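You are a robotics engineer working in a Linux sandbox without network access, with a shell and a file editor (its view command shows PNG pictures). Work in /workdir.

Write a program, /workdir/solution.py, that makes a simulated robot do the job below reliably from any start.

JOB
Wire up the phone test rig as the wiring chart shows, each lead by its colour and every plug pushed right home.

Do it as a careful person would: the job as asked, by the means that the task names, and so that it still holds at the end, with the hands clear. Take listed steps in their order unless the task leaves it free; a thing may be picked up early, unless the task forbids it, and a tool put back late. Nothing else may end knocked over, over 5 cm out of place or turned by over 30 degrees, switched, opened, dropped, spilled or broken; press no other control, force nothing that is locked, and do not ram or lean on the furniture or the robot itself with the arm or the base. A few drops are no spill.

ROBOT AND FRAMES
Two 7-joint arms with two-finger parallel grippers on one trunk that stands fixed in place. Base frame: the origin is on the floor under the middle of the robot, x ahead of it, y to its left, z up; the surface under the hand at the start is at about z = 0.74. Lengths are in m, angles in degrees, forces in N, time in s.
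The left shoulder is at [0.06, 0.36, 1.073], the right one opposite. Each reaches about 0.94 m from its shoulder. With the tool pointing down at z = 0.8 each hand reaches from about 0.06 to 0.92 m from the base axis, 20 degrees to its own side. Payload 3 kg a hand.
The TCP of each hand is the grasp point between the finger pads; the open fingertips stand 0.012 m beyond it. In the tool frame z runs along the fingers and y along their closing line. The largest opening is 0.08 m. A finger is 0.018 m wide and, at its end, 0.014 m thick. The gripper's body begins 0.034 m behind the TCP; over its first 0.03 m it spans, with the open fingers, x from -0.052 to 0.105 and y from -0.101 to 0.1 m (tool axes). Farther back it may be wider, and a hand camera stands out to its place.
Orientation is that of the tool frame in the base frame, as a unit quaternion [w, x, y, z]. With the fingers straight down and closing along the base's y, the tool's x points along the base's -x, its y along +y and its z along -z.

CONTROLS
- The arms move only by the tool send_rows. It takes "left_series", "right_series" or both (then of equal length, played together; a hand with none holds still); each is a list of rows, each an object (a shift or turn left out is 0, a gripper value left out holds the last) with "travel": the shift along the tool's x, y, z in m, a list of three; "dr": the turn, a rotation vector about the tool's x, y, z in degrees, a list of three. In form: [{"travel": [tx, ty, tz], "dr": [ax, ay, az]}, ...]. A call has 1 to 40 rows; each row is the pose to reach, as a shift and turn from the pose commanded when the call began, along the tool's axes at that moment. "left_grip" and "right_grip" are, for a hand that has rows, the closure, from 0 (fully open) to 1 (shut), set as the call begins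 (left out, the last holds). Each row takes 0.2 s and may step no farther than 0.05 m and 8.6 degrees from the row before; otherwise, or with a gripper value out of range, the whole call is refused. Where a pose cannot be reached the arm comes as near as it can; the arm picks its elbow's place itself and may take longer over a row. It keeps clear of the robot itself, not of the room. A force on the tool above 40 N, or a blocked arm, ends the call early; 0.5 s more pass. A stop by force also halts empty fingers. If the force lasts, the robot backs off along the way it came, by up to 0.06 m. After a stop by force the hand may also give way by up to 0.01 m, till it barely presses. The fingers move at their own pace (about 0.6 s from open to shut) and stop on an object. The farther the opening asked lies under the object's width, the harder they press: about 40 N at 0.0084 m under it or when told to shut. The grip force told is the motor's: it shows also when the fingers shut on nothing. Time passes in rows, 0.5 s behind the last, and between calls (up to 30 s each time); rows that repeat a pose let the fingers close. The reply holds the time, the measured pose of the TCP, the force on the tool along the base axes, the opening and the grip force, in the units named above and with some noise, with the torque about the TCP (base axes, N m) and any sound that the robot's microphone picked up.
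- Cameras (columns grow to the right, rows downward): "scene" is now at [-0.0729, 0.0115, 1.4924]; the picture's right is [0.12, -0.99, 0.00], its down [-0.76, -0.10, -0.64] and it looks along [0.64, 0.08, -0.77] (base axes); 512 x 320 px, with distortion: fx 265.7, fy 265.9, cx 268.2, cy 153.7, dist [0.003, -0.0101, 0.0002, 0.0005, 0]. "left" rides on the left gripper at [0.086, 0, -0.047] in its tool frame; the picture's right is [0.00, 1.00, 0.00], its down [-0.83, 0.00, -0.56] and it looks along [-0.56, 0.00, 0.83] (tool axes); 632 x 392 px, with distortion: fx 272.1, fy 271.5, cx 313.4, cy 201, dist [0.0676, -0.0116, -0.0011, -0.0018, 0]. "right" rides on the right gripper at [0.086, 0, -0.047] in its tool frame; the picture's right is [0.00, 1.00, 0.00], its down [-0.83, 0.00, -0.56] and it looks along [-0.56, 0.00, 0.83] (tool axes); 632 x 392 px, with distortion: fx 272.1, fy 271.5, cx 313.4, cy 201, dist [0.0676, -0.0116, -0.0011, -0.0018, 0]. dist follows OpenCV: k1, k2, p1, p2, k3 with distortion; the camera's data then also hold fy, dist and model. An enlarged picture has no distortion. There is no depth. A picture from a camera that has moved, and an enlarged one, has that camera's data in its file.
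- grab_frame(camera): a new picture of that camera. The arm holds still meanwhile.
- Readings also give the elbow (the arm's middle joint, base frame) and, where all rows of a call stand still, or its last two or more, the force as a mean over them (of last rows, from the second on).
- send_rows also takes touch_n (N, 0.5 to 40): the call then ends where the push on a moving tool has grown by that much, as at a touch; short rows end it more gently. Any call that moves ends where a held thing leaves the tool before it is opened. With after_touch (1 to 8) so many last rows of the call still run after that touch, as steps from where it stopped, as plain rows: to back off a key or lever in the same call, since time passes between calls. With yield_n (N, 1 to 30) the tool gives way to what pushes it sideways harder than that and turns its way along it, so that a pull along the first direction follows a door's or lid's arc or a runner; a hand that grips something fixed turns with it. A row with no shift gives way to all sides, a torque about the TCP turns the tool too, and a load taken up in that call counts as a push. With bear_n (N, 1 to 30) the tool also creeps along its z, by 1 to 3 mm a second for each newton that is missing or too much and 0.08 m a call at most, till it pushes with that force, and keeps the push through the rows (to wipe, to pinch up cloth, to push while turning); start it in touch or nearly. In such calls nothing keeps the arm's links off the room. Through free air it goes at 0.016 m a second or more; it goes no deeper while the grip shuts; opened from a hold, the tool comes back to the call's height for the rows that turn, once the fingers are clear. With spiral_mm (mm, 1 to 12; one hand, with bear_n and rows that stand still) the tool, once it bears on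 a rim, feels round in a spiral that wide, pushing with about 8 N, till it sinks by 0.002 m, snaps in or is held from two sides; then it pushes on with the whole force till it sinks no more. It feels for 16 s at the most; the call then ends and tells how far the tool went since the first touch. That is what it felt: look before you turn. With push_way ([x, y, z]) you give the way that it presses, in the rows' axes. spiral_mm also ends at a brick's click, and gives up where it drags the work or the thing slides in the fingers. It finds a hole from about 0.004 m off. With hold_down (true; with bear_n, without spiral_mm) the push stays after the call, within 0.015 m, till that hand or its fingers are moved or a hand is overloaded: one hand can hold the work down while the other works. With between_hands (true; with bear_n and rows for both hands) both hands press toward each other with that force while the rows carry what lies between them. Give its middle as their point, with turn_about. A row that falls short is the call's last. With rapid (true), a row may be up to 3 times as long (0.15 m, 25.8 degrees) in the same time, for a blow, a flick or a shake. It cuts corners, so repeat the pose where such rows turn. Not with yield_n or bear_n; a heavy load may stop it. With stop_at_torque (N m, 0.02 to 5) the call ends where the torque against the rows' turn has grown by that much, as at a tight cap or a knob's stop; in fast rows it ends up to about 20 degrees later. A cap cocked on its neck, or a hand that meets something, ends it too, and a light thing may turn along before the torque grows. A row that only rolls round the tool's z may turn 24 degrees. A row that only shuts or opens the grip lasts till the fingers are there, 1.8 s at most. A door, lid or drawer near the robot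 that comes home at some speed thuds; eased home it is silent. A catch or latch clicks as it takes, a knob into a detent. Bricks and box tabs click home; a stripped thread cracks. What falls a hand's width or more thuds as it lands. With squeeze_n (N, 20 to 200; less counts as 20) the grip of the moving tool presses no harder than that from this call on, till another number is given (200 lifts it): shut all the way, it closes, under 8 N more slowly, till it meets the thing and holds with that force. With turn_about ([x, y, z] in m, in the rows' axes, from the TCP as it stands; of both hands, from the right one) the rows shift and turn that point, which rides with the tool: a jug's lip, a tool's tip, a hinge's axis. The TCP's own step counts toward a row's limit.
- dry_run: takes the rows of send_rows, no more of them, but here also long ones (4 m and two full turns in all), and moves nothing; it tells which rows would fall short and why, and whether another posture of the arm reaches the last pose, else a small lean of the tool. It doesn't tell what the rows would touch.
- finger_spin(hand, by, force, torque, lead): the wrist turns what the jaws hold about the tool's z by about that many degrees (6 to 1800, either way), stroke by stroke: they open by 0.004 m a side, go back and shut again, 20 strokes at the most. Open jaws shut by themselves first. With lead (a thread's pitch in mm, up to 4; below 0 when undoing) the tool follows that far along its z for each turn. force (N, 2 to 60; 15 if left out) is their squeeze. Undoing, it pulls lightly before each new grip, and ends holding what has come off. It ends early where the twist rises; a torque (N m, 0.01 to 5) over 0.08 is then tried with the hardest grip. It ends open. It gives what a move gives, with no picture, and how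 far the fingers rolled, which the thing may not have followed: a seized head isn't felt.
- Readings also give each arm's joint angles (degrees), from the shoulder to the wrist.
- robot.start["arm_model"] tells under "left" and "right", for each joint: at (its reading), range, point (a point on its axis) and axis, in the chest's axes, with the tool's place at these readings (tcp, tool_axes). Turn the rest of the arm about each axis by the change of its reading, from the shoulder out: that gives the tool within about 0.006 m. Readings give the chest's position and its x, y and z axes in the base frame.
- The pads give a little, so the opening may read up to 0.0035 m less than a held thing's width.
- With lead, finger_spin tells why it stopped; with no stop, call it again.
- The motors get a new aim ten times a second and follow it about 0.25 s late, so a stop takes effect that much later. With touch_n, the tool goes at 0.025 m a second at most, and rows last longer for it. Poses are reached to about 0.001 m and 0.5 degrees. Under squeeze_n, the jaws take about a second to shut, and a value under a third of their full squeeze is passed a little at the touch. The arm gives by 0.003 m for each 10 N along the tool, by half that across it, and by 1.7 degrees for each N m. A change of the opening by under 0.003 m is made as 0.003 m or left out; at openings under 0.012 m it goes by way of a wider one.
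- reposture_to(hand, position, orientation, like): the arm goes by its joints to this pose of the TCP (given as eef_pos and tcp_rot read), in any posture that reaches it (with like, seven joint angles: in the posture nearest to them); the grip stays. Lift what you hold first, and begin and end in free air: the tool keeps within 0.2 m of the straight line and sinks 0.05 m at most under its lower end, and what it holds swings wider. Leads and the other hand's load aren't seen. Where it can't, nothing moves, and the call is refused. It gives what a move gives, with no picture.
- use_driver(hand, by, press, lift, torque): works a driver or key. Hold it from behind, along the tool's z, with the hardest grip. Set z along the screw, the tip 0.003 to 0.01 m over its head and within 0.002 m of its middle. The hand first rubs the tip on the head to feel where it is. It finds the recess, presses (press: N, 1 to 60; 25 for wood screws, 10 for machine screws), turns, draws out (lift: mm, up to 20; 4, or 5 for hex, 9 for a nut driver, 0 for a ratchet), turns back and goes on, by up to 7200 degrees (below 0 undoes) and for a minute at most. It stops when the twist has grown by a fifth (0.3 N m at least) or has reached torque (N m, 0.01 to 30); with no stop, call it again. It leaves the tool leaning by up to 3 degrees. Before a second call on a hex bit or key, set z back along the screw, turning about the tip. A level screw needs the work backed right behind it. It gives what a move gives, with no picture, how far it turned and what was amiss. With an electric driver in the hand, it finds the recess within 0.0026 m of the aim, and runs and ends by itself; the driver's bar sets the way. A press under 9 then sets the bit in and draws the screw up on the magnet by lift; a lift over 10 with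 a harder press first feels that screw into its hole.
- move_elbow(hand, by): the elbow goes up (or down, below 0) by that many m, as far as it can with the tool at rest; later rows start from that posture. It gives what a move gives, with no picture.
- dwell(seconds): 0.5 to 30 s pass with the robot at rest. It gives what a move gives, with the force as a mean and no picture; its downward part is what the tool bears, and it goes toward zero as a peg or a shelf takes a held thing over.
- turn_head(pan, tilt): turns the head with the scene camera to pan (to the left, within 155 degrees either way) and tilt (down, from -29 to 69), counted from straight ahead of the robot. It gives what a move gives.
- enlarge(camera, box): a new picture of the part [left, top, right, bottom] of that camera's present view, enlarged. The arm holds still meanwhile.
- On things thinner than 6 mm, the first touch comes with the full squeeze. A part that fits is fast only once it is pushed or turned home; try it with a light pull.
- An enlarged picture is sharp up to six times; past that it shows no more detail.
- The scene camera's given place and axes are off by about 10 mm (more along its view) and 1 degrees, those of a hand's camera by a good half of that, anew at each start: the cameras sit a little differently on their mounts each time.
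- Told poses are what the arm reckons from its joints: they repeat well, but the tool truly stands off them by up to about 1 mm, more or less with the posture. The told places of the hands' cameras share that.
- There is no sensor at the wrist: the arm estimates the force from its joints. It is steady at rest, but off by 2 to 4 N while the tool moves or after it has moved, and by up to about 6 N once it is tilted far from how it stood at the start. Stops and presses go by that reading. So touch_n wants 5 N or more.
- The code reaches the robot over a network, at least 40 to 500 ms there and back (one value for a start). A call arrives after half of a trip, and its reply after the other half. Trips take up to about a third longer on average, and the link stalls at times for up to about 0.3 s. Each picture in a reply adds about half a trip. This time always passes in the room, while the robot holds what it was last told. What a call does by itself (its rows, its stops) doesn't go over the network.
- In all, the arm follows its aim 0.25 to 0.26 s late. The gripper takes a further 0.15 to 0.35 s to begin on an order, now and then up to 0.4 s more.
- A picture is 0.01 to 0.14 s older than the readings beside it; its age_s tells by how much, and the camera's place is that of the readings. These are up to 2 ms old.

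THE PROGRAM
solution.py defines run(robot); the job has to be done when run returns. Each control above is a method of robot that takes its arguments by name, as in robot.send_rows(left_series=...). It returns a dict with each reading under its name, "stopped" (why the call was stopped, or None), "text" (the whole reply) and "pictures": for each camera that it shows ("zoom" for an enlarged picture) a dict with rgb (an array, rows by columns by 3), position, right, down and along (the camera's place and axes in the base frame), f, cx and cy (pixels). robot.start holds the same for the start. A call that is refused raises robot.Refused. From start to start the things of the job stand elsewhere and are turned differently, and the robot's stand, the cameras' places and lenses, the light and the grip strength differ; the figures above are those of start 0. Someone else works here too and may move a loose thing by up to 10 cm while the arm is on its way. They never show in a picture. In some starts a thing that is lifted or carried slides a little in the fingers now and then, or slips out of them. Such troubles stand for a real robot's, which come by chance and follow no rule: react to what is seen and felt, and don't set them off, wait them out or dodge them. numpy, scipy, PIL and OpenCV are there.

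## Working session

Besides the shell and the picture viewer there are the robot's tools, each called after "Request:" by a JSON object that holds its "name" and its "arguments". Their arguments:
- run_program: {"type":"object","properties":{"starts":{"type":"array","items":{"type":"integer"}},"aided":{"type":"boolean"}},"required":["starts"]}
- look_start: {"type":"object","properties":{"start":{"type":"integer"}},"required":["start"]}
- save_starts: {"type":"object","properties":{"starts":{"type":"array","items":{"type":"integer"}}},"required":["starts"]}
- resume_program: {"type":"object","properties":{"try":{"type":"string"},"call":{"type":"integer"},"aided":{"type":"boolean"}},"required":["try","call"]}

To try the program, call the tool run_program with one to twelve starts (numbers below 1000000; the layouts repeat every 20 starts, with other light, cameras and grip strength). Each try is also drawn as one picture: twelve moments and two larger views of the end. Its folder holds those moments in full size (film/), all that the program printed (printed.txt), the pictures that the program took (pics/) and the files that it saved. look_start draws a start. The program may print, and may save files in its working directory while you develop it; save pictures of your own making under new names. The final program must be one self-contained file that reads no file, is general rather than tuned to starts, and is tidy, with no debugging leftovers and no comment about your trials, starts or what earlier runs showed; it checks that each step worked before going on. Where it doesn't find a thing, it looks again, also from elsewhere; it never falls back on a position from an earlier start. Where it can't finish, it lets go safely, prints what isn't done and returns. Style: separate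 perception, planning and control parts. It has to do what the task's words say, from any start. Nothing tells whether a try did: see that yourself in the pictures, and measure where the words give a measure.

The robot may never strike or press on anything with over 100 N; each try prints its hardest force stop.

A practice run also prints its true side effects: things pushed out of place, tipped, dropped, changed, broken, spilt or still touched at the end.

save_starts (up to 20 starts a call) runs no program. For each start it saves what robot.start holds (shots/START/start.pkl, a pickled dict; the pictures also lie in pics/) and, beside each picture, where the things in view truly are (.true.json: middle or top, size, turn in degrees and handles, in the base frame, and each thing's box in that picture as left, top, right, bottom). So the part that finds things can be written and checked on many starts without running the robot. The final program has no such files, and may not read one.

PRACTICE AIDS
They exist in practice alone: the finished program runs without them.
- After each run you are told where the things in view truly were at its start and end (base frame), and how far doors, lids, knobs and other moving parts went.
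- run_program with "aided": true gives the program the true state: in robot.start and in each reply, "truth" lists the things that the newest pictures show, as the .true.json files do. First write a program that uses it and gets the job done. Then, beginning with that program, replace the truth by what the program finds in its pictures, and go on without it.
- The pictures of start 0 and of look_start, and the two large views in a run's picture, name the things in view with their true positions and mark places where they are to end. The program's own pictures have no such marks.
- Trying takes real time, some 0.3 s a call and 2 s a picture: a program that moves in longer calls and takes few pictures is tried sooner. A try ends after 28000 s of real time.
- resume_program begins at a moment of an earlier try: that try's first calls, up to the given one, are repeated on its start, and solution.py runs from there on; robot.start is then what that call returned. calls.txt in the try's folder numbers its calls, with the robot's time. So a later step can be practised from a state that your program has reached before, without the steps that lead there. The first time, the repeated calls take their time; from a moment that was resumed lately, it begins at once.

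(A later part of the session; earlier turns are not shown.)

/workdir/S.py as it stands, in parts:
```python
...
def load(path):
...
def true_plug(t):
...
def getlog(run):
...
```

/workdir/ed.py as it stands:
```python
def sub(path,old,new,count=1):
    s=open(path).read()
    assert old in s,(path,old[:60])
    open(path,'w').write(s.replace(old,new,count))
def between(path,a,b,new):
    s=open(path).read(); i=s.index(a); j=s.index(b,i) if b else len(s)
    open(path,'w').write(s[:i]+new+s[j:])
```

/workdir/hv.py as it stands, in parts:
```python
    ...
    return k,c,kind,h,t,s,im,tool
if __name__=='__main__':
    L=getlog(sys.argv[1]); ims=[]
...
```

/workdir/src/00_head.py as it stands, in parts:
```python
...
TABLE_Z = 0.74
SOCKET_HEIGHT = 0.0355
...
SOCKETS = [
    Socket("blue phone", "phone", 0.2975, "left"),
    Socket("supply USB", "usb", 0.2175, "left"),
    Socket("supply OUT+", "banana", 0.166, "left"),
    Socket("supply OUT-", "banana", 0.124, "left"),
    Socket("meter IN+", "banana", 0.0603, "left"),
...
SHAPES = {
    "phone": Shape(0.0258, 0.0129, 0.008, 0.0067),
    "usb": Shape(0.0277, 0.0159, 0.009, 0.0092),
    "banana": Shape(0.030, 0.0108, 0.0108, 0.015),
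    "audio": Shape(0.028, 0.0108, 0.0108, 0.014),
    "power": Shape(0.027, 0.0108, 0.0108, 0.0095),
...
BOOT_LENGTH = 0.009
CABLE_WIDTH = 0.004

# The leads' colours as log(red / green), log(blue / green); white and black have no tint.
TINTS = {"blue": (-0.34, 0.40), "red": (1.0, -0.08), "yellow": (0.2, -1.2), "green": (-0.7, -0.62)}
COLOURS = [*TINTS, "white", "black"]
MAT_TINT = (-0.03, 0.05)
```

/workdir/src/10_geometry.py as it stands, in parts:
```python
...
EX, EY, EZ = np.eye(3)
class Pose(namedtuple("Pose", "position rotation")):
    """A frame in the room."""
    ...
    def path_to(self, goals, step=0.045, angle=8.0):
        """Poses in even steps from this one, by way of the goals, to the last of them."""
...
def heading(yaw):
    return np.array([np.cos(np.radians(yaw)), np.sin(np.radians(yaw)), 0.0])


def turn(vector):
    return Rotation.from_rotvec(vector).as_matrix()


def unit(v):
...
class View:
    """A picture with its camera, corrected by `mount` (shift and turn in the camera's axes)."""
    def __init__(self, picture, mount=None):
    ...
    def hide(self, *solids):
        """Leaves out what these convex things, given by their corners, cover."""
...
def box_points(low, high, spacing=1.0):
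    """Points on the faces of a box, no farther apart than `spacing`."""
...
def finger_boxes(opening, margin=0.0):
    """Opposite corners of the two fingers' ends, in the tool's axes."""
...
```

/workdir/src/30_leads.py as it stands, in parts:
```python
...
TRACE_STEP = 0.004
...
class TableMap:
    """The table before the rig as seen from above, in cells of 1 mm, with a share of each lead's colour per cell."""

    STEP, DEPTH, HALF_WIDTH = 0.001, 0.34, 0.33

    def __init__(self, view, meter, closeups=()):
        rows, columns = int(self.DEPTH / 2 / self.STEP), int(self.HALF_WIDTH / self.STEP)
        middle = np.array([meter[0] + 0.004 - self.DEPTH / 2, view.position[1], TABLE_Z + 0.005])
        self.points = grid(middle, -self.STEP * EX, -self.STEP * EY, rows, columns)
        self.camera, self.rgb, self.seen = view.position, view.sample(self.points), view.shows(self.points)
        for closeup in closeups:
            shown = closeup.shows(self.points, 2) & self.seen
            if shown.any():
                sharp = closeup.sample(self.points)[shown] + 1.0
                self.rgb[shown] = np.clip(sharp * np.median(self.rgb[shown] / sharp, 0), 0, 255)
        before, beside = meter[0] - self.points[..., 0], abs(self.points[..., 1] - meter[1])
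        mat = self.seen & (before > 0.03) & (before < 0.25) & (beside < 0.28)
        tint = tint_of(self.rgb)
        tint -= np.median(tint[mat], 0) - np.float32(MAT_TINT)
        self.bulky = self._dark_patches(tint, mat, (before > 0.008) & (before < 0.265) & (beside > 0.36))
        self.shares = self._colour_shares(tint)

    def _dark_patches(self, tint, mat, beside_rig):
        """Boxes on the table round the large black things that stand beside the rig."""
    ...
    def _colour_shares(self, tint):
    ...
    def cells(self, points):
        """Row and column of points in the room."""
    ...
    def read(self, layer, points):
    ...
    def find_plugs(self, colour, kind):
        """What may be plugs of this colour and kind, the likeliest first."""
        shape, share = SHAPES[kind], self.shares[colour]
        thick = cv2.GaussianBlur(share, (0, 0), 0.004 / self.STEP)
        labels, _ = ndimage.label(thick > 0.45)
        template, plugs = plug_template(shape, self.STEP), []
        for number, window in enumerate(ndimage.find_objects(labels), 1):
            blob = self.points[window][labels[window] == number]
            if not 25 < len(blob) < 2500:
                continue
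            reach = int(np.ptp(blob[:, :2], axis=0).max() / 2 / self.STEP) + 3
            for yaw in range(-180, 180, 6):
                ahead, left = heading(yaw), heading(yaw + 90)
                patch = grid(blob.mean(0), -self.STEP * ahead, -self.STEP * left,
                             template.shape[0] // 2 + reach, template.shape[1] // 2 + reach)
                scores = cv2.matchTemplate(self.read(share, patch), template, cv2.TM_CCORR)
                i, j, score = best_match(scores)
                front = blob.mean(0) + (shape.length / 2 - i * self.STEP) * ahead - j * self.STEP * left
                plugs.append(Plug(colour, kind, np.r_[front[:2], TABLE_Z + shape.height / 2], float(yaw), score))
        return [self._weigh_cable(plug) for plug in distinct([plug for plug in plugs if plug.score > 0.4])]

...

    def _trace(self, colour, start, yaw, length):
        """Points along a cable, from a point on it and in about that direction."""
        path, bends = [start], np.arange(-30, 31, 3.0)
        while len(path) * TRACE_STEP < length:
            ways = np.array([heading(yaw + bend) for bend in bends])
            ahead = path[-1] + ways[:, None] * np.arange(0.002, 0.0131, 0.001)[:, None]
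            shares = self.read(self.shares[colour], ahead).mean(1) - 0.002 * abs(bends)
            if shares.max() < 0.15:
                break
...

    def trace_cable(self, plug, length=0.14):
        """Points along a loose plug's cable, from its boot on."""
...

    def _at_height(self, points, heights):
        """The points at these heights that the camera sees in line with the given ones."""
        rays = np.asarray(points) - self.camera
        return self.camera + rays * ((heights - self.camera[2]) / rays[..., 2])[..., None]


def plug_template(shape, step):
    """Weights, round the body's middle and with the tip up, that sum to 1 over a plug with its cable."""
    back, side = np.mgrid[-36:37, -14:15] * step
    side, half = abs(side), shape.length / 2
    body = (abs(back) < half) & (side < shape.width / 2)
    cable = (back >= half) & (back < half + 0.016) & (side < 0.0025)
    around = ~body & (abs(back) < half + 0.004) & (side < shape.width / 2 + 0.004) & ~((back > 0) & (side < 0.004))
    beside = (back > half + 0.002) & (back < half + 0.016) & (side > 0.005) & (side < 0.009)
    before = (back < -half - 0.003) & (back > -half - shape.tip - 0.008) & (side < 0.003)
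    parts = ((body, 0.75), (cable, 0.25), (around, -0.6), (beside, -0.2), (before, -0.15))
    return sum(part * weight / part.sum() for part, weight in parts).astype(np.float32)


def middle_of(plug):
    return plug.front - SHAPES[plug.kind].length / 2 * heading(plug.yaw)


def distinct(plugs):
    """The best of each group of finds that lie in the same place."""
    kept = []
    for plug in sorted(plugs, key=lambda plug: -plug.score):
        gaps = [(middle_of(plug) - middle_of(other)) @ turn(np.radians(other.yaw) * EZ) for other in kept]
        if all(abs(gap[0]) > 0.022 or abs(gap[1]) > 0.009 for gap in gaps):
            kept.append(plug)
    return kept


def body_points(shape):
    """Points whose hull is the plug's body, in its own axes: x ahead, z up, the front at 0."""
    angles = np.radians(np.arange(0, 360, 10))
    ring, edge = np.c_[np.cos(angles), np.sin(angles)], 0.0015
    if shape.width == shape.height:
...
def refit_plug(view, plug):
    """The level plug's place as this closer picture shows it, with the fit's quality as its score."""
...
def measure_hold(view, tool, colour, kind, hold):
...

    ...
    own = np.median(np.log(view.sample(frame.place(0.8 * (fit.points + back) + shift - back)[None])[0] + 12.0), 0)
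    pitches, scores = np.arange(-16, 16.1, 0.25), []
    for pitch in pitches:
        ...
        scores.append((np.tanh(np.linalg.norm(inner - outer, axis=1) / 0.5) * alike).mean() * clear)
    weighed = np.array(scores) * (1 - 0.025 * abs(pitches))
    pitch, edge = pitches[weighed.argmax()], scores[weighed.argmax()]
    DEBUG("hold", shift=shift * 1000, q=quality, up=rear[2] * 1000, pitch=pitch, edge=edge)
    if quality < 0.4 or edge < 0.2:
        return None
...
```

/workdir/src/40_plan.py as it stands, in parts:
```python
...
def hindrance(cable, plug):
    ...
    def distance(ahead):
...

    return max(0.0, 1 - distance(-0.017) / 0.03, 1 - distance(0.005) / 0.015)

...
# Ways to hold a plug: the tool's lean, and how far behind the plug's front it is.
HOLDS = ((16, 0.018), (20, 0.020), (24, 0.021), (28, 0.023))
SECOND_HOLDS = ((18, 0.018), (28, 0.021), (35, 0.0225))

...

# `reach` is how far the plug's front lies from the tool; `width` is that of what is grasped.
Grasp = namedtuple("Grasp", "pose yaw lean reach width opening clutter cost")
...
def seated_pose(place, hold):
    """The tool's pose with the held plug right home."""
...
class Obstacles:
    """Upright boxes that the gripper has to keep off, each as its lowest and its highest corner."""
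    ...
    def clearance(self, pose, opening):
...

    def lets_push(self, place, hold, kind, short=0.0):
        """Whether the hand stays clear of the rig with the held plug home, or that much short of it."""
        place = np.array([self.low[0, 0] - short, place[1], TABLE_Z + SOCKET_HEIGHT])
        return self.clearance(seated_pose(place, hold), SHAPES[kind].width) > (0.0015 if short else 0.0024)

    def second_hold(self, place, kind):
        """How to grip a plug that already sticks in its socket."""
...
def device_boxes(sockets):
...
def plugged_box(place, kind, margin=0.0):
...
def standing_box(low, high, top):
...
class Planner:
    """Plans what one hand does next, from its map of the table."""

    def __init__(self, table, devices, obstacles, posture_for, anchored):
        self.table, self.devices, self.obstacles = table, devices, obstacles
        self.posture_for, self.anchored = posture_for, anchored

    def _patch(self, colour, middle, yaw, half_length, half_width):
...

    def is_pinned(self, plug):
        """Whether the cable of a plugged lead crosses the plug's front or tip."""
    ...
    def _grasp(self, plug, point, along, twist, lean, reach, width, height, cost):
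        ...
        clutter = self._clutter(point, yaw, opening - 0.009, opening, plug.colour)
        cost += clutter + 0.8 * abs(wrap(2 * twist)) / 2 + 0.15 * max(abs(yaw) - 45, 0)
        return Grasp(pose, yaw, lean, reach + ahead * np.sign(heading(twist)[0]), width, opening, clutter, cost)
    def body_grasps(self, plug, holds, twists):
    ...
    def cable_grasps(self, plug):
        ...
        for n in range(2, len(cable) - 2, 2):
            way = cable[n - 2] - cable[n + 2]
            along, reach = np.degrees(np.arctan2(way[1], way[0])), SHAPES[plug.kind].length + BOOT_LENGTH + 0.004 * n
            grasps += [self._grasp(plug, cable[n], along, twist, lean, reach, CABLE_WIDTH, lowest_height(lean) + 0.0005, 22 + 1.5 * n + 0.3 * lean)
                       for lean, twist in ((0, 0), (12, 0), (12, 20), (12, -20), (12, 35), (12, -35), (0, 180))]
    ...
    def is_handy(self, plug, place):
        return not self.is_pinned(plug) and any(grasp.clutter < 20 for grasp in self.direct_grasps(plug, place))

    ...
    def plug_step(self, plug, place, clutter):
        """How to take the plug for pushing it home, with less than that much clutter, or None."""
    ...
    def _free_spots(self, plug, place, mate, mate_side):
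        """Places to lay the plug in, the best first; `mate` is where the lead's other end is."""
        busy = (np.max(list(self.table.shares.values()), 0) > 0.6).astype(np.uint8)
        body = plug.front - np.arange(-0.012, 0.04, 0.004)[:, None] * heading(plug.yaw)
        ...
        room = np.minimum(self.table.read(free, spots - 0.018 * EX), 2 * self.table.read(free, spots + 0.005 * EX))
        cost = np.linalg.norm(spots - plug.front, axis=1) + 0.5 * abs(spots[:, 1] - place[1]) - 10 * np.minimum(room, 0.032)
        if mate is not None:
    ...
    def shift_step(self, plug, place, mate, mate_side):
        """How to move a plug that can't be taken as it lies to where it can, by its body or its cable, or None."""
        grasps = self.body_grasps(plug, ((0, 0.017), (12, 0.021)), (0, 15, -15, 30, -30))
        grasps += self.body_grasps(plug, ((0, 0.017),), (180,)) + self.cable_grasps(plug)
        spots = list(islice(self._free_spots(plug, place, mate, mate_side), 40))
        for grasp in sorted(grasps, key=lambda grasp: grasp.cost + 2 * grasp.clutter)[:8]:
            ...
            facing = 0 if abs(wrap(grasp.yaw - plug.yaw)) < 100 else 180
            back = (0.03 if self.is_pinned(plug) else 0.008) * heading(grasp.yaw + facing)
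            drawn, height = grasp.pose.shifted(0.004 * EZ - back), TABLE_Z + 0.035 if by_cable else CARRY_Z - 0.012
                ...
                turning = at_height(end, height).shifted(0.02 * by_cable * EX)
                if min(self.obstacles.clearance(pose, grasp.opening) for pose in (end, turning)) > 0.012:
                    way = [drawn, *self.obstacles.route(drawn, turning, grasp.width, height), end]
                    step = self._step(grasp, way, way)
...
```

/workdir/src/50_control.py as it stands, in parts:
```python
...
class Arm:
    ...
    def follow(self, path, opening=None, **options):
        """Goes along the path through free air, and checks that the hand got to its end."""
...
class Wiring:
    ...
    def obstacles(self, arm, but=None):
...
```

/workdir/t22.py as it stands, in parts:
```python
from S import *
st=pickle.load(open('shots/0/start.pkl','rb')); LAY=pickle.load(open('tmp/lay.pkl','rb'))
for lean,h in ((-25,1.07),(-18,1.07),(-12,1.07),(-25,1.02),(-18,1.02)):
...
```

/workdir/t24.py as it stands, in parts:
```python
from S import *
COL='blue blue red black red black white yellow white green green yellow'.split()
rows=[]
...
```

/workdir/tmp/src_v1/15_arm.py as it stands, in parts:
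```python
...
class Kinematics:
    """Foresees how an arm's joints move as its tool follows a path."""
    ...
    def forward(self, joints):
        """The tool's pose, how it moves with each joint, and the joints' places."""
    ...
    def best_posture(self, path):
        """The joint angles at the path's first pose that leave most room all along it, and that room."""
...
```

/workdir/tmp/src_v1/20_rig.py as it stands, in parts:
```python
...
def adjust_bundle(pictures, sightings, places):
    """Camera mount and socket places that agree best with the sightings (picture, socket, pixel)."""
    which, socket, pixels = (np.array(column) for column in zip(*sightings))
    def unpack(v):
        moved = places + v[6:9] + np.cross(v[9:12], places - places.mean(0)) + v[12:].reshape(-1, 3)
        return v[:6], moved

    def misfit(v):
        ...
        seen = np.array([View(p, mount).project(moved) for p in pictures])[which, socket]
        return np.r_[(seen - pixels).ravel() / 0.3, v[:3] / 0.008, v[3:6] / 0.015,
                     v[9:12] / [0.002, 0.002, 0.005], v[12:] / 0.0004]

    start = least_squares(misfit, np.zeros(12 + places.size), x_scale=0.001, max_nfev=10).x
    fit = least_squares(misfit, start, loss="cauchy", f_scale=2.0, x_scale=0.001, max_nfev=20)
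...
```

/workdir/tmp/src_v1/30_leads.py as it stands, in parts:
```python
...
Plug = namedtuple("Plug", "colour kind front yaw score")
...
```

View /workdir/tmp/a.png

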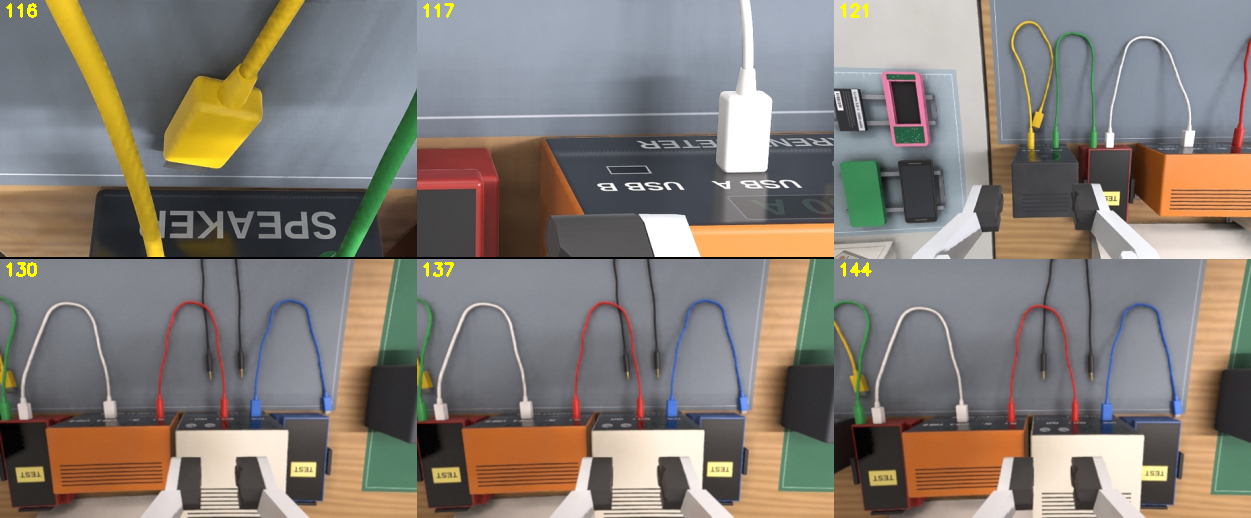

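```bash
cd /workdir && python3 - <<'EOF'
from ed import *
H,R,Ld,P,C=('src/'+n+'.py' for n in ('00_head','20_rig','30_leads','40_plan','50_control'))
sub(H,'"phone", 0.2975','"phone", 0.2982'); sub(H,'"usb", 0.2175','"usb", 0.2176'); sub(H,'"banana", 0.166,','"banana", 0.1658,')
# rigid row
sub(R,'''        moved = places + v[6:9] + np.cross(v[9:12], places - places.mean(0)) + v[12:].reshape(-1, 3)
        return v[:6], moved
''','''        return v[:6], places + v[6:9] + np.cross(v[9:], places - places.mean(0))
''')
sub(R,'''v[:3] / 0.008, v[3:6] / 0.015,
                     v[9:12] / [0.002, 0.002, 0.005], v[12:] / 0.0004]''','''v[:3] / 0.008, v[3:6] / 0.015, v[9:] / [0.002, 0.002, 0.005]]''')
sub(R,'np.zeros(12 + places.size)','np.zeros(12)')
sub(R,'"""Camera mount and socket places that agree','"""Camera mount and place of the row of sockets that agree')
# map
between(Ld,'    def trace_cable(','def plug_template','''    def _at_height(self, points, heights):
        """The points at these heights that the camera sees in line with the given ones."""
        rays = np.asarray(points) - self.camera
        return self.camera + rays * ((heights - self.camera[2]) / rays[..., 2])[..., None]

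    def trace_cable(self, plug, length=0.14):
        """Points on the map along the plug's cable, from its boot on."""
        boot = plug.front - (SHAPES[plug.kind].length + BOOT_LENGTH) * heading(plug.yaw)
        path, yaw, bends = [self._at_height(boot, self.HEIGHT)], plug.yaw + 180, np.arange(-30, 31, 3.0)
        while len(path) * TRACE_STEP < length:
            ways = np.array([heading(yaw + bend) for bend in bends])
            ahead = path[-1] + ways[:, None] * np.arange(0.002, 0.0131, 0.001)[:, None]
            shares = self.read(self.shares[plug.colour], ahead).mean(1) - 0.002 * abs(bends)
            if shares.max() < 0.15:
                break
            yaw += bends[shares.argmax()]
            path.append(path[-1] + TRACE_STEP * heading(yaw))
        return np.array(path)

    def hanging_cable(self, plug):
        """Points in the air along the cable of a plug that is in its socket."""
        path = self.trace_cable(plug)
        unseen = path[-1] - TRACE_STEP * np.arange(1, 16 - len(path))[:, None] * EX
        path = np.vstack([path, unseen])
        return self._at_height(path, plug.front[2] - CABLE_DROOP * TRACE_STEP * np.arange(len(path)))

    def far_end(self, plug, kind):
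        """About where the plug at the other end of this one's cable is, with a score of 0, or None."""
        path = self.trace_cable(plug, 0.46)
        if len(path) * TRACE_STEP < 0.25:
            return None
        boot, way = path[-10], unit(path[-10] - path[-14])
        front = boot + (SHAPES[kind].length + BOOT_LENGTH) * way
        return Plug(plug.colour, kind, np.r_[front[:2], TABLE_Z + SHAPES[kind].height / 2], yaw_of(way), 0.0)


''')
between(Ld,'    def _trace(','    def _at_height(','')
sub(Ld,'STEP, DEPTH, HALF_WIDTH = 0.001, 0.34, 0.33','STEP, DEPTH, HALF_WIDTH, HEIGHT = 0.001, 0.34, 0.33, TABLE_Z + 0.005')
sub(Ld,'view.position[1], TABLE_Z + 0.005])','view.position[1], self.HEIGHT])')
sub(Ld,'''        self.shares = self._colour_shares(tint)
''','''        self.shares = self._colour_shares(tint)
        self.on_bench = beside < 0.46
''')
sub(Ld,'ndimage.label(thick > 0.45)','ndimage.label((thick > 0.45) & self.on_bench)')
sub(H,'CABLE_WIDTH = 0.004\n','CABLE_WIDTH = 0.004\n\n# The slope at which a cable comes down from its socket.\nCABLE_DROOP = 0.2\n')
sub('src/10_geometry.py','def turn(vector):','def yaw_of(way):\n    return np.degrees(np.arctan2(way[1], way[0]))\n\n\ndef turn(vector):')
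# pitch
sub(Ld,'''    weighed = np.array(scores) * (1 - 0.025 * abs(pitches))
    pitch, edge = pitches[weighed.argmax()], scores[weighed.argmax()]
''','''    pitch = pitches[((np.array(scores) + 0.2) * np.exp(-0.5 * (pitches / 8) ** 2)).argmax()]
''')
sub(Ld,'pitch=pitch, edge=edge)','pitch=pitch, edge=max(scores))')
sub(Ld,'if quality < 0.4 or edge < 0.2:','if quality < 0.4:')
sub(Ld,'np.arange(-16, 16.1, 0.25)','np.arange(-12, 12.1, 0.25)')
# planner
sub(P,'1 - distance(-0.017) / 0.03,','1 - distance(-0.017) / 0.036,')
sub(P,'(28, 0.023))\nSECOND','(28, 0.024))\nSECOND')
between(P,'    def lets_push(','    def second_hold','''    def lets_push(self, place, hold, kind, short=0.0):
        """Whether the hand stays clear of the rig with the held plug home, or that much short of it."""
        place = np.array([self.low[0, 0] - short, place[1], TABLE_Z + SOCKET_HEIGHT])
        return self.clearance(seated_pose(place, hold), SHAPES[kind].width) > 0.0024

''')
sub(P,'''    def __init__(self, table, devices, obstacles, posture_for, anchored):
        self.table, self.devices, self.obstacles = table, devices, obstacles
        self.posture_for, self.anchored = posture_for, anchored
''','''    def __init__(self, table, devices, obstacles, posture_for, plugged):
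        self.table, self.devices, self.obstacles, self.posture_for = table, devices, obstacles, posture_for
        self.anchored = {plug.colour for plug in plugged}
        self.hanging = np.vstack([np.zeros((0, 3)), *map(table.hanging_cable, plugged)])
''')
sub(P,'''    def is_pinned(self, plug):''','''    def _snag(self, middle, yaw, lean, opening):
        """How deep the cables that hang from the sockets reach into the way of the fingers, or between them."""
        ahead, aside, height = ((self.hanging - [*middle[:2], TABLE_Z]) @ turn(np.radians(yaw) * EZ)).T
        behind = ahead + height * np.tan(np.radians(lean))
        return np.min([opening / 2 + 0.017 + 0.25 * height - abs(aside), 0.013 - ahead, 0.013 + behind], 0).max(initial=0.0)

    def is_pinned(self, plug):''')
sub(P,'''        cost += clutter + 0.8''','''        snag = self._snag(point, yaw, lean, opening)
        clutter += (snag > 0) * (SNAGGED + 20000 * snag)
        cost += clutter + 0.8''')
sub(P,'''# `reach` is how far''','''# Clutter up to which a plug lies handy, and from which on a hanging cable would get caught.
HANDY, SNAGGED = 20, 150

# `reach` is how far''')
sub(P,'any(grasp.clutter < 20 for','any(grasp.clutter < HANDY for')
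sub(P,'''            way = cable[n - 2] - cable[n + 2]
            along, reach = np.degrees(np.arctan2(way[1], way[0])), SHAPES[plug.kind].length + BOOT_LENGTH + 0.004 * n
''','''            along, reach = yaw_of(cable[n - 2] - cable[n + 2]), SHAPES[plug.kind].length + BOOT_LENGTH + TRACE_STEP * n
''')
sub(P,'np.minimum(room, 0.032)','np.minimum(room, 0.036)')
sub(P,'''        grasps = self.body_grasps(plug, ((0, 0.017), (12, 0.021)), (0, 15, -15, 30, -30))
        grasps += self.body_grasps(plug, ((0, 0.017),), (180,)) + self.cable_grasps(plug)
''','''        grasps = self.cable_grasps(plug)
        if plug.score:
            grasps += self.body_grasps(plug, ((0, 0.017), (12, 0.021)), (0, 15, -15, 30, -30))
            grasps += self.body_grasps(plug, ((0, 0.017),), (180,))
''')
sub(P,'(0.03 if self.is_pinned(plug) else 0.008)','(0.03 if self.is_pinned(plug) or not plug.score else 0.008)')
sub(P,'''                if min(self.obstacles.clearance(pose, grasp.opening) for pose in (end, turning)) > 0.012:
''','''                if (min(self.obstacles.clearance(pose, grasp.opening) for pose in (end, turning)) > 0.012
                        and not self._snag(end.position, facing, grasp.lean, grasp.opening)):
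''')
EOF
cat > t25.py <<'EOF'
# replay the planner on logged close looks: t25.py RUN p(table_view) ...
from S import *
import sys
COL='blue blue red black red black white yellow white green green yellow'.split()
st=pickle.load(open('shots/0/start.pkl','rb'))
def plugged_of(l):
    S=l['sockets']; return [k for k in range(12) if any('plug' in t['name'] and np.linalg.norm(np.array(t['centre'])-S[k]+0.013*EX)<0.006 for t in l['truth'])]
def replay(L,n,k,extra=()):
    l=L[n]; c=L[n-1]; S=l['sockets']; meter=S.mean(0)-np.mean([s.offset for s in SOCKETS])*EY
    v=View(l['pic'],l['mount']); ks=sorted(set(plugged_of(l))|set(extra))
    v.hide(*[Pose(*l['pose']).place(box_points(*b)) for b in finger_boxes(l['gap'],0.002)],*[box_points(*plugged_box(S[j],SOCKETS[j].kind,0.002)) for j in ks])
    cv=View(c['pic'],c['mount']); t=TableMap(v,meter,[cv]); plug=refit_plug(cv,Plug(*c['plug']))
    K=Kinematics(st,l['cam']); j0=K.follow(K.rest,K.forward(K.rest)[0].path_to([Pose(*l['pose'])]))[0]
    ob=Obstacles(device_boxes(S)+[standing_box(a,b,b[2]) for a,b in [plugged_box(S[j],SOCKETS[j].kind) for j in ks]])
    pl=Planner(t,Obstacles(device_boxes(S)),ob,lambda g:K.best_posture(j0,g),[Plug(COL[j],SOCKETS[j].kind,S[j],0,1) for j in ks])
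    mate=[j for j in range(12) if COL[j]==COL[k] and j!=k][0]
    handy=pl.is_handy(plug,S[k]); step=pl.plug_step(plug,S[k],HANDY) if handy else pl.shift_step(plug,S[k],S[mate] if mate in ks else None,np.sign(k-mate))
    print(n,k,'handy',handy,step and np.round(step.grasp[1:],3),step and step.way and step.way[-1].position)
    im=np.ascontiguousarray(t.rgb[:,:,::-1]); px=lambda p:tuple(int(a) for a in t.cells(p)[::-1])
    for p in pl.hanging: cv2.circle(im,px(p),1,(255,0,255),-1)
    if mate in ks:
        e=t.far_end(Plug(COL[mate],SOCKETS[mate].kind,S[mate],0,1),SOCKETS[k].kind); print('   far end',e and (e.front-plug.front).round(3),len(t.trace_cable(Plug(COL[mate],SOCKETS[mate].kind,S[mate],0,1),0.6))*4)
    if step:
        for pose,col in [(step.grasp.pose,(0,255,255))]+([(step.way[-1],(255,255,0))] if step.way else []):
            for b in finger_boxes(step.grasp.opening):
                q=pose.place(box_points(*b)); q=q[q[:,2]<np.median(q[:,2])]; cv2.polylines(im,[cv2.convexHull(np.array([px(p) for p in q]))],True,col,1)
    return im[:,120:540]
if __name__=='__main__':
    ims=[]
    for a in sys.argv[1:]:
        run,*items=a.split(':'); L=getlog(run)
        for it in items: ims.append(replay(L,*map(int,it.split(','))))
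    while len(ims)%3: ims.append(0*ims[0])
    cv2.imwrite('tmp/a.png',np.vstack([np.hstack(ims[i:i+3]) for i in range(0,len(ims),3)]))
EOF
python3 t25.py 014_start1:114,9:121,2:146,8 014_start5:263,10:250,9 014_start8:109,7:130,5:186,7 014_start7:153,3
```

```text
114 9 handy True [26.052 16.     0.018  0.011  0.023 18.    30.8  ] None
121 2 handy False [27.983  0.     0.159  0.004  0.013  1.    68.   ] [0.4951 0.2298 0.7537]
   far end [ 0.004 -0.004  0.   ] 388
146 8 handy False [-20.003   0.      0.107   0.004   0.013  18.     67.   ] [ 0.5475 -0.0973  0.7537]
   far end [-0.02  -0.011  0.   ] 380
263 10 handy False [11.354  0.     0.045  0.004  0.013  0.    25.   ] [ 0.5111 -0.1512  0.7537]
250 9 handy False [ 6.175  0.     0.125  0.004  0.013  0.    55.   ] [ 0.4311 -0.0485  0.7537]
109 7 handy False [32.926  0.     0.165  0.004  0.013  0.    70.   ] [ 0.3149 -0.2537  0.7537]
   far end [-0.004 -0.008  0.   ] 392
130 5 handy False [-85.474   0.      0.127   0.004   0.013  64.    125.071] [0.3975 0.0743 0.7537]
186 7 handy True [ 8.326 28.     0.024  0.016  0.025 11.    19.4  ] None
   far end [ 0.001 -0.002  0.   ] 392
153 3 handy False [39.786  0.     0.167  0.004  0.013  0.    70.   ] [0.4878 0.1441 0.7537]
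   far end [0.009 0.019 0.   ] 404
```

View /workdir/tmp/a.png

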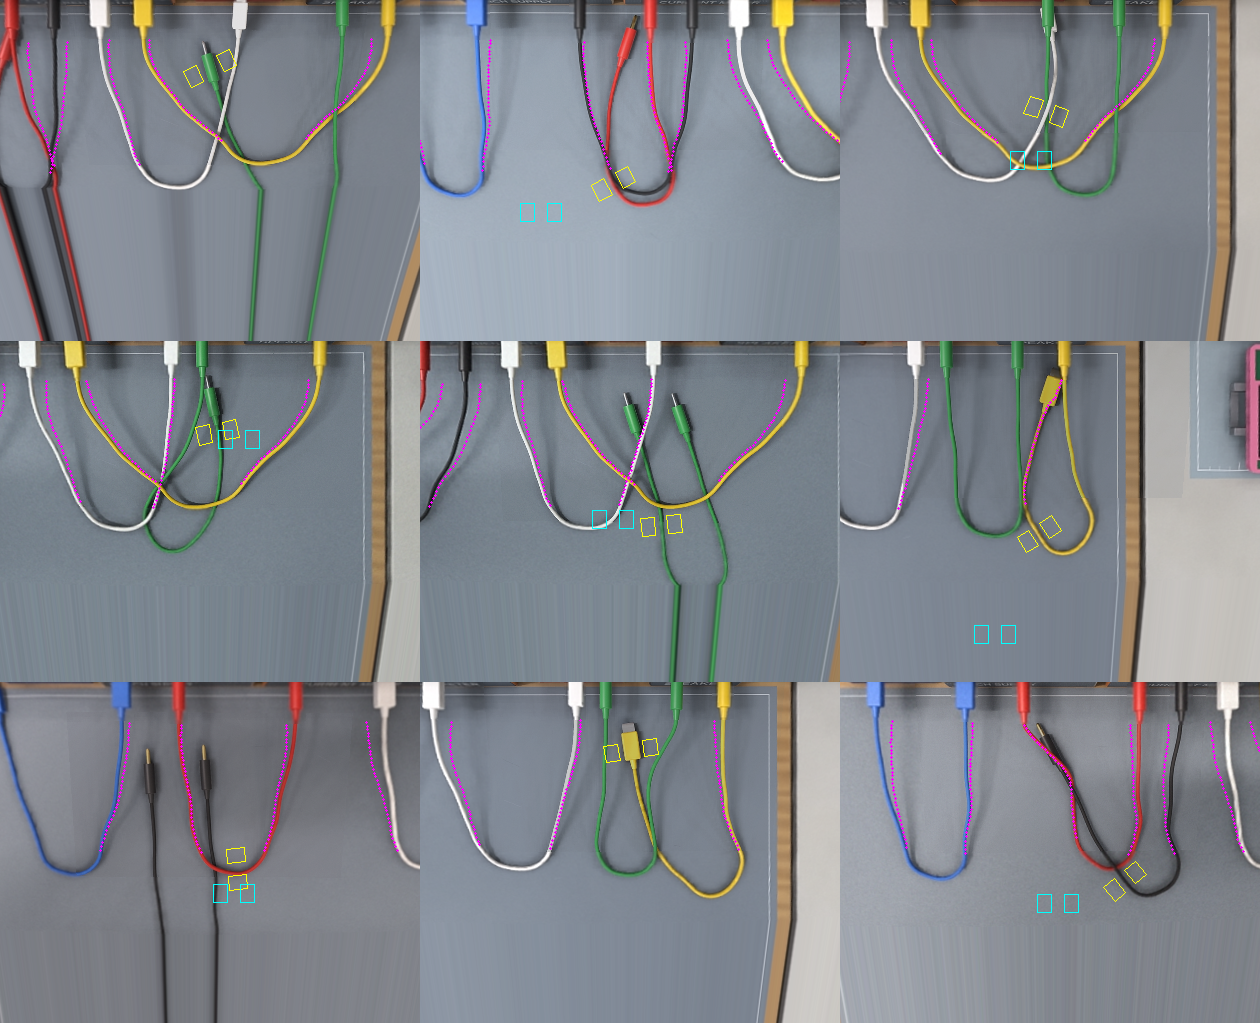

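```bash
cd /workdir && cat > t26.py <<'EOF'
from S import *
import glob,os
COL='blue blue red black red black white yellow white green green yellow'.split()
if not os.path.exists('tmp/traces.pkl'):
    cases=[]
    for f in sorted(glob.glob('runs/01[04]_*')):
        L=pickle.load(open(f+'/log.pkl','rb')); T=[l for l in L if l['tag']=='table_view' and l['t']<700]
        for l in T[::2]:
            S=l['sockets']; p=dict(l['pic']); p['rgb']=cv2.imdecode(p['rgb'],1); v=View(p,l['mount'])
            items=[]
            for c in 'blue red black white yellow'.split():
                ps=[true_plug(t) for t in l['truth'] if t['name'].startswith(c+' ') and 'plug' in t['name']]
                if len(ps)!=2 or any(abs(q.front[1]-v.position[1])>0.22 for q in ps): continue
                for a,b in (ps,ps[::-1]):
                    if a.front[2]>0.77 or b.front[2]>0.77: items.append((tuple(a),tuple(b)))
            cases.append((f,l['t'],l['pic'],l['mount'],S,items))
    pickle.dump(cases,open('tmp/traces.pkl','wb'))
cases=pickle.load(open('tmp/traces.pkl','rb')); res={}; bad=[]
for f,tt,p,m,S,items in cases:
    p=dict(p); p['rgb']=cv2.imdecode(p['rgb'],1); v=View(p,m); t=TableMap(v,S.mean(0)-np.mean([s.offset for s in SOCKETS])*EY)
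    for a,b in items:
        a,b=Plug(*a),Plug(*b); path=t.trace_cable(a,0.46); e=t._at_height(middle_of(b),0.745)
        ok=np.linalg.norm(path[-1]-e)<0.035 and len(path)>60
        edge=not t.read(t.seen.astype(np.uint8),path[-1]-0.01*EX)
        if edge and not ok: continue
        res.setdefault(a.colour,[]).append(ok)
        if not ok and len(bad)<400:
            im=np.ascontiguousarray(t.rgb[:,:,::-1])
            for q in path: cv2.circle(im,tuple(int(x) for x in t.cells(q)[::-1]),1,(255,0,255),-1)
            c=int(np.clip(t.cells(a.front)[1],150,510)); bad.append(im[:270,c-150:c+150])
print({c:(sum(r),len(r)) for c,r in res.items()})
bad=bad[::max(1,len(bad)//12)][:12]
while len(bad)%4: bad.append(0*bad[0])
cv2.imwrite('tmp/a.png',np.vstack([np.hstack(bad[i:i+4]) for i in range(0,len(bad),4)]))
EOF
time python3 t26.py
python3 - <<'EOF'
from ed import *
Ld='/workdir/src/30_leads.py'
between(Ld,'    def trace_cable(','    def hanging_cable','''    def trace_cable(self, plug, length=0.14):
        """Points on the map along the plug's cable, from its boot on; it is stiff, so it runs on in arcs."""
        boot = plug.front - (SHAPES[plug.kind].length + BOOT_LENGTH) * heading(plug.yaw)
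        share = cv2.GaussianBlur(self.shares[plug.colour], (0, 0), 0.8)
        kinks, bends = np.mgrid[-15:16:3, -6:6.1:0.75].reshape(2, -1, 1)
        yaws = kinks + bends * np.arange(13)
        weights = np.linspace(1.0, 0.4, 13)
        path, yaw = [self._at_height(boot, self.HEIGHT)], plug.yaw + 180
        while len(path) * TRACE_STEP < length:
            arcs = path[-1] + np.cumsum(TRACE_STEP / 2 * heading(yaw + yaws), axis=1)
            shares = self.read(share, arcs)
            best = np.argmax(shares @ weights / weights.sum() - 0.004 * abs(kinks[:, 0]) - 0.012 * abs(bends[:, 0]))
            if shares[best].mean() < 0.1:
                break
            yaw += yaws[best, 2]
            path.append(arcs[best, 1])
        return np.array(path)

''')
sub('/workdir/src/10_geometry.py','np.array([np.cos(np.radians(yaw)), np.sin(np.radians(yaw)), 0.0])','np.stack([np.cos(np.radians(yaw)), np.sin(np.radians(yaw)), 0.0 * yaw], -1)')
EOF
time python3 t26.py
```

```text
Traceback (most recent call last):
  File "/workdir/t26.py", line 24, in <module>
    edge=not t.read(t.seen.astype(np.uint8),path[-1]-0.01*EX)
             ~~~~~~^^^^^^^^^^^^^^^^^^^^^^^^^^^^^^^^^^^^^^^^^^
  File "/workdir/src/30_leads.py", line 78, in read
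    return ndimage.map_coordinates(layer, np.moveaxis(self.cells(points), -1, 0), order=1)
           ~~~~~~~~~~~~~~~~~~~~~~~^^^^^^^^^^^^^^^^^^^^^^^^^^^^^^^^^^^^^^^^^^^^^^^^^^^^^^^^
RuntimeError: input and output rank must be > 0

real	0m1.886s
user	0m1.455s
sys	0m0.573s
Traceback (most recent call last):
  File "/workdir/t26.py", line 24, in <module>
    edge=not t.read(t.seen.astype(np.uint8),path[-1]-0.01*EX)
             ~~~~~~^^^^^^^^^^^^^^^^^^^^^^^^^^^^^^^^^^^^^^^^^^
  File "/workdir/src/30_leads.py", line 78, in read
    return ndimage.map_coordinates(layer, np.moveaxis(self.cells(points), -1, 0), order=1)
           ~~~~~~~~~~~~~~~~~~~~~~~^^^^^^^^^^^^^^^^^^^^^^^^^^^^^^^^^^^^^^^^^^^^^^^^^^^^^^^^
RuntimeError: input and output rank must be > 0

real	0m0.608s
user	0m0.740s
sys	0m0.076s
```

View /workdir/tmp/a.png

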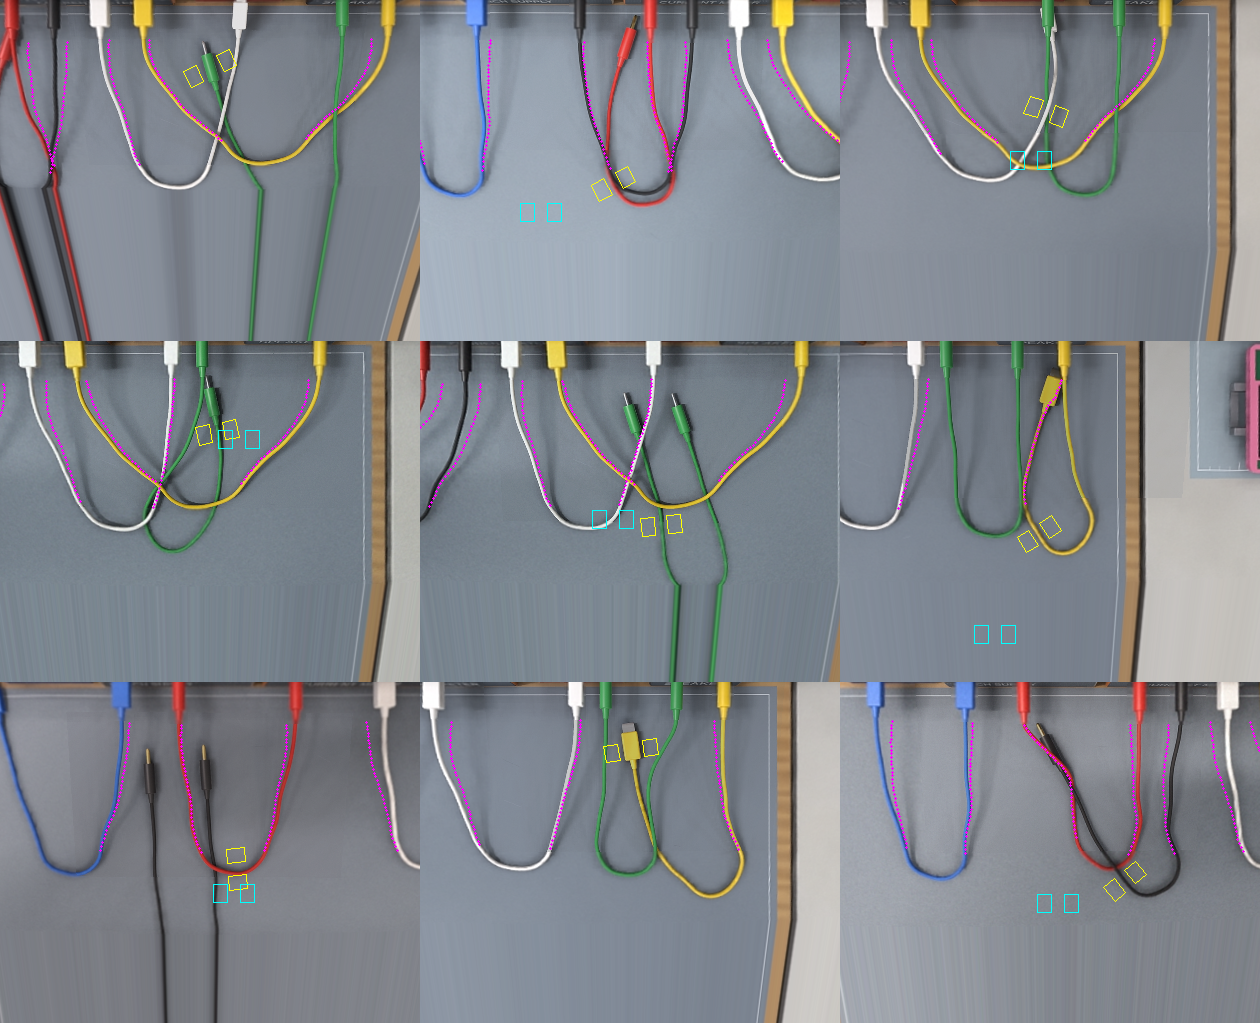

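```bash
cd /workdir && sed -i 's/path\[-1\]-0.01\*EX)$/path[-1:]-0.01*EX)[0]/' t26.py && grep -n 'edge=' t26.py && time python3 t26.py
```

```text
24:        edge=not t.read(t.seen.astype(np.uint8),path[-1:]-0.01*EX)[0]
{'red': (np.int64(38), 42), 'black': (np.int64(22), 27), 'white': (np.int64(79), 80), 'yellow': (np.int64(60), 64), 'blue': (42, 42)}
real	0m13.260s
user	0m13.413s
sys	0m0.252s
```

View /workdir/tmp/a.png

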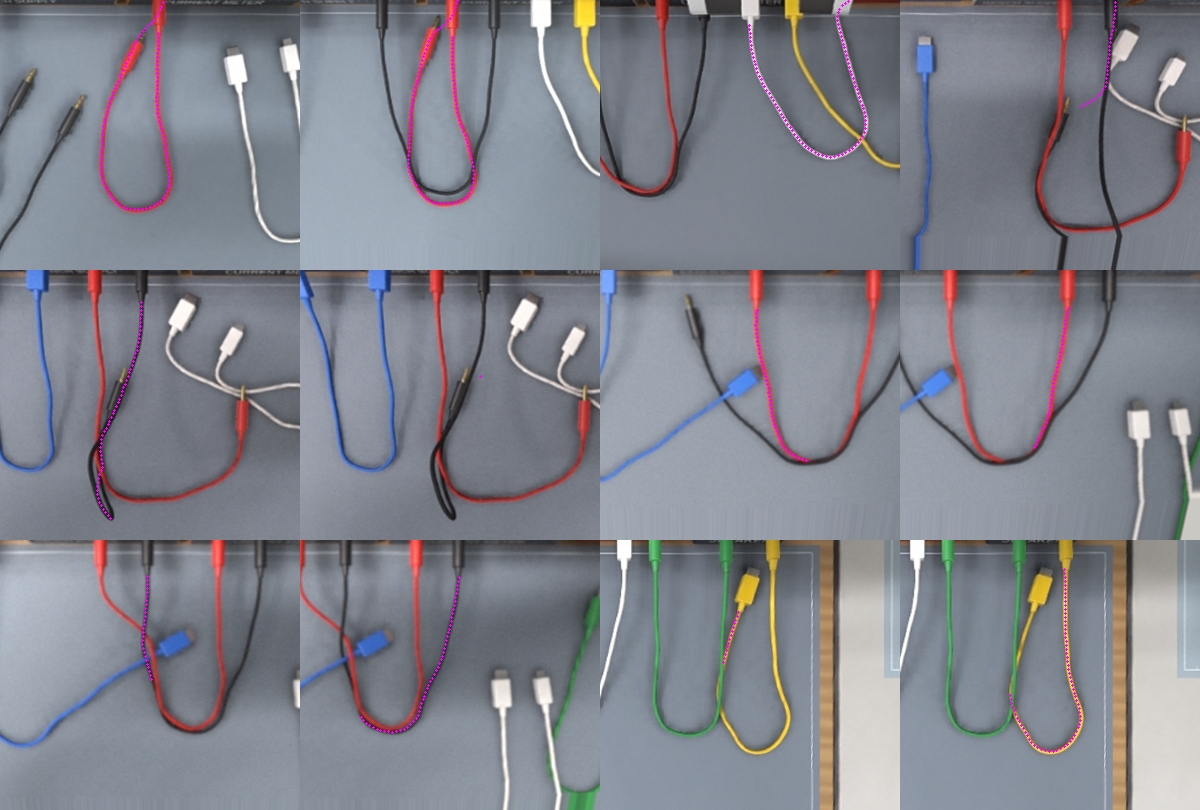

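```bash
cd /workdir && python3 - <<'EOF'
from ed import *
H,R,Ld,P,C=('src/'+n+'.py' for n in ('00_head','20_rig','30_leads','40_plan','50_control'))
between(Ld,'    def trace_cable(','    def hanging_cable','''    def trace_cable(self, plug, length=0.14):
        """Points on the map along the plug's cable, from its boot on. It runs on in arcs, also under other cables."""
        boot = plug.front - (SHAPES[plug.kind].length + BOOT_LENGTH) * heading(plug.yaw)
        own = self.shares[plug.colour]
        likely = cv2.GaussianBlur(np.maximum(own, 0.25 * self.busy.astype(np.float32)), (0, 0), 0.8)
        kinks, bends = np.mgrid[-15:16:3, -6:6.1:0.75].reshape(2, -1, 1)
        yaws, weights = kinks + bends * np.arange(13), np.linspace(0.11, 0.044, 13)
        path, yaw, sure = [self._at_height(boot, self.HEIGHT)], plug.yaw + 180, 1
        while len(path) * TRACE_STEP < length and len(path) < sure + 15:
            arcs = path[-1] + np.cumsum(TRACE_STEP / 2 * heading(yaw + yaws), axis=1)
            scores = self.read(likely, arcs) @ weights
            best = np.argmax(scores - (0.004 * abs(kinks[:, 0]) + 0.012 * abs(bends[:, 0])) * scores.max())
            if scores[best] < 0.1:
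                break
            yaw += yaws[best, 2]
            path.append(arcs[best, 1])
            if self.read(own, arcs[best, :3]).mean() > 0.4:
                sure = len(path)
        return np.array(path[:sure])

''')
sub(Ld,'''        self.on_bench = beside < 0.46
''','''        self.busy, self.on_bench = np.max(list(self.shares.values()), 0) > 0.6, beside < 0.46
''')
sub(Ld,'self.trace_cable(plug, 0.46)','self.trace_cable(plug, CABLE_LENGTH + 0.04)')
sub(H,'CABLE_WIDTH = 0.004\n','CABLE_WIDTH, CABLE_LENGTH = 0.004, 0.36\n')
sub(P,'busy = (np.max(list(self.table.shares.values()), 0) > 0.6).astype(np.uint8)','busy = self.table.busy.astype(np.uint8)')
sub(P,'0.017 + 0.25 * height','0.017 + 0.15 * height')
EOF
sed -i 's/trace_cable(a,0.46)/trace_cable(a,0.41)/' t26.py; python3 t26.py; python3 - <<'EOF'
import os; os.chdir('/workdir')
from S import *
cases=pickle.load(open('tmp/traces.pkl','rb')); r={}
for f,tt,p,m,S,items in cases[::2]:
    p=dict(p); p['rgb']=cv2.imdecode(p['rgb'],1); t=TableMap(View(p,m),S.mean(0)-np.mean([s.offset for s in SOCKETS])*EY)
    for a,b in items:
        a,b=Plug(*a),Plug(*b); path=t.trace_cable(a,0.45); e=t._at_height(b.front-(SHAPES[b.kind].length+.009)*heading(b.yaw),0.745)
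        d=np.linalg.norm(path-e,axis=1); d[:40]=1
        if d.min()<0.005: r.setdefault(a.colour,[]).append(d.argmin()*4)
print({c:np.percentile(v,[10,50,90]) for c,v in r.items()})
EOF
```

```text
{'red': (np.int64(41), 42), 'black': (np.int64(24), 27), 'white': (np.int64(79), 80), 'yellow': (64, 64), 'blue': (42, 42)}
{'red': array([348., 348., 360.]), 'black': array([356. , 356. , 372.4]), 'white': array([356., 368., 372.]), 'yellow': array([356., 360., 380.]), 'blue': array([351.6, 356. , 360.4])}
```

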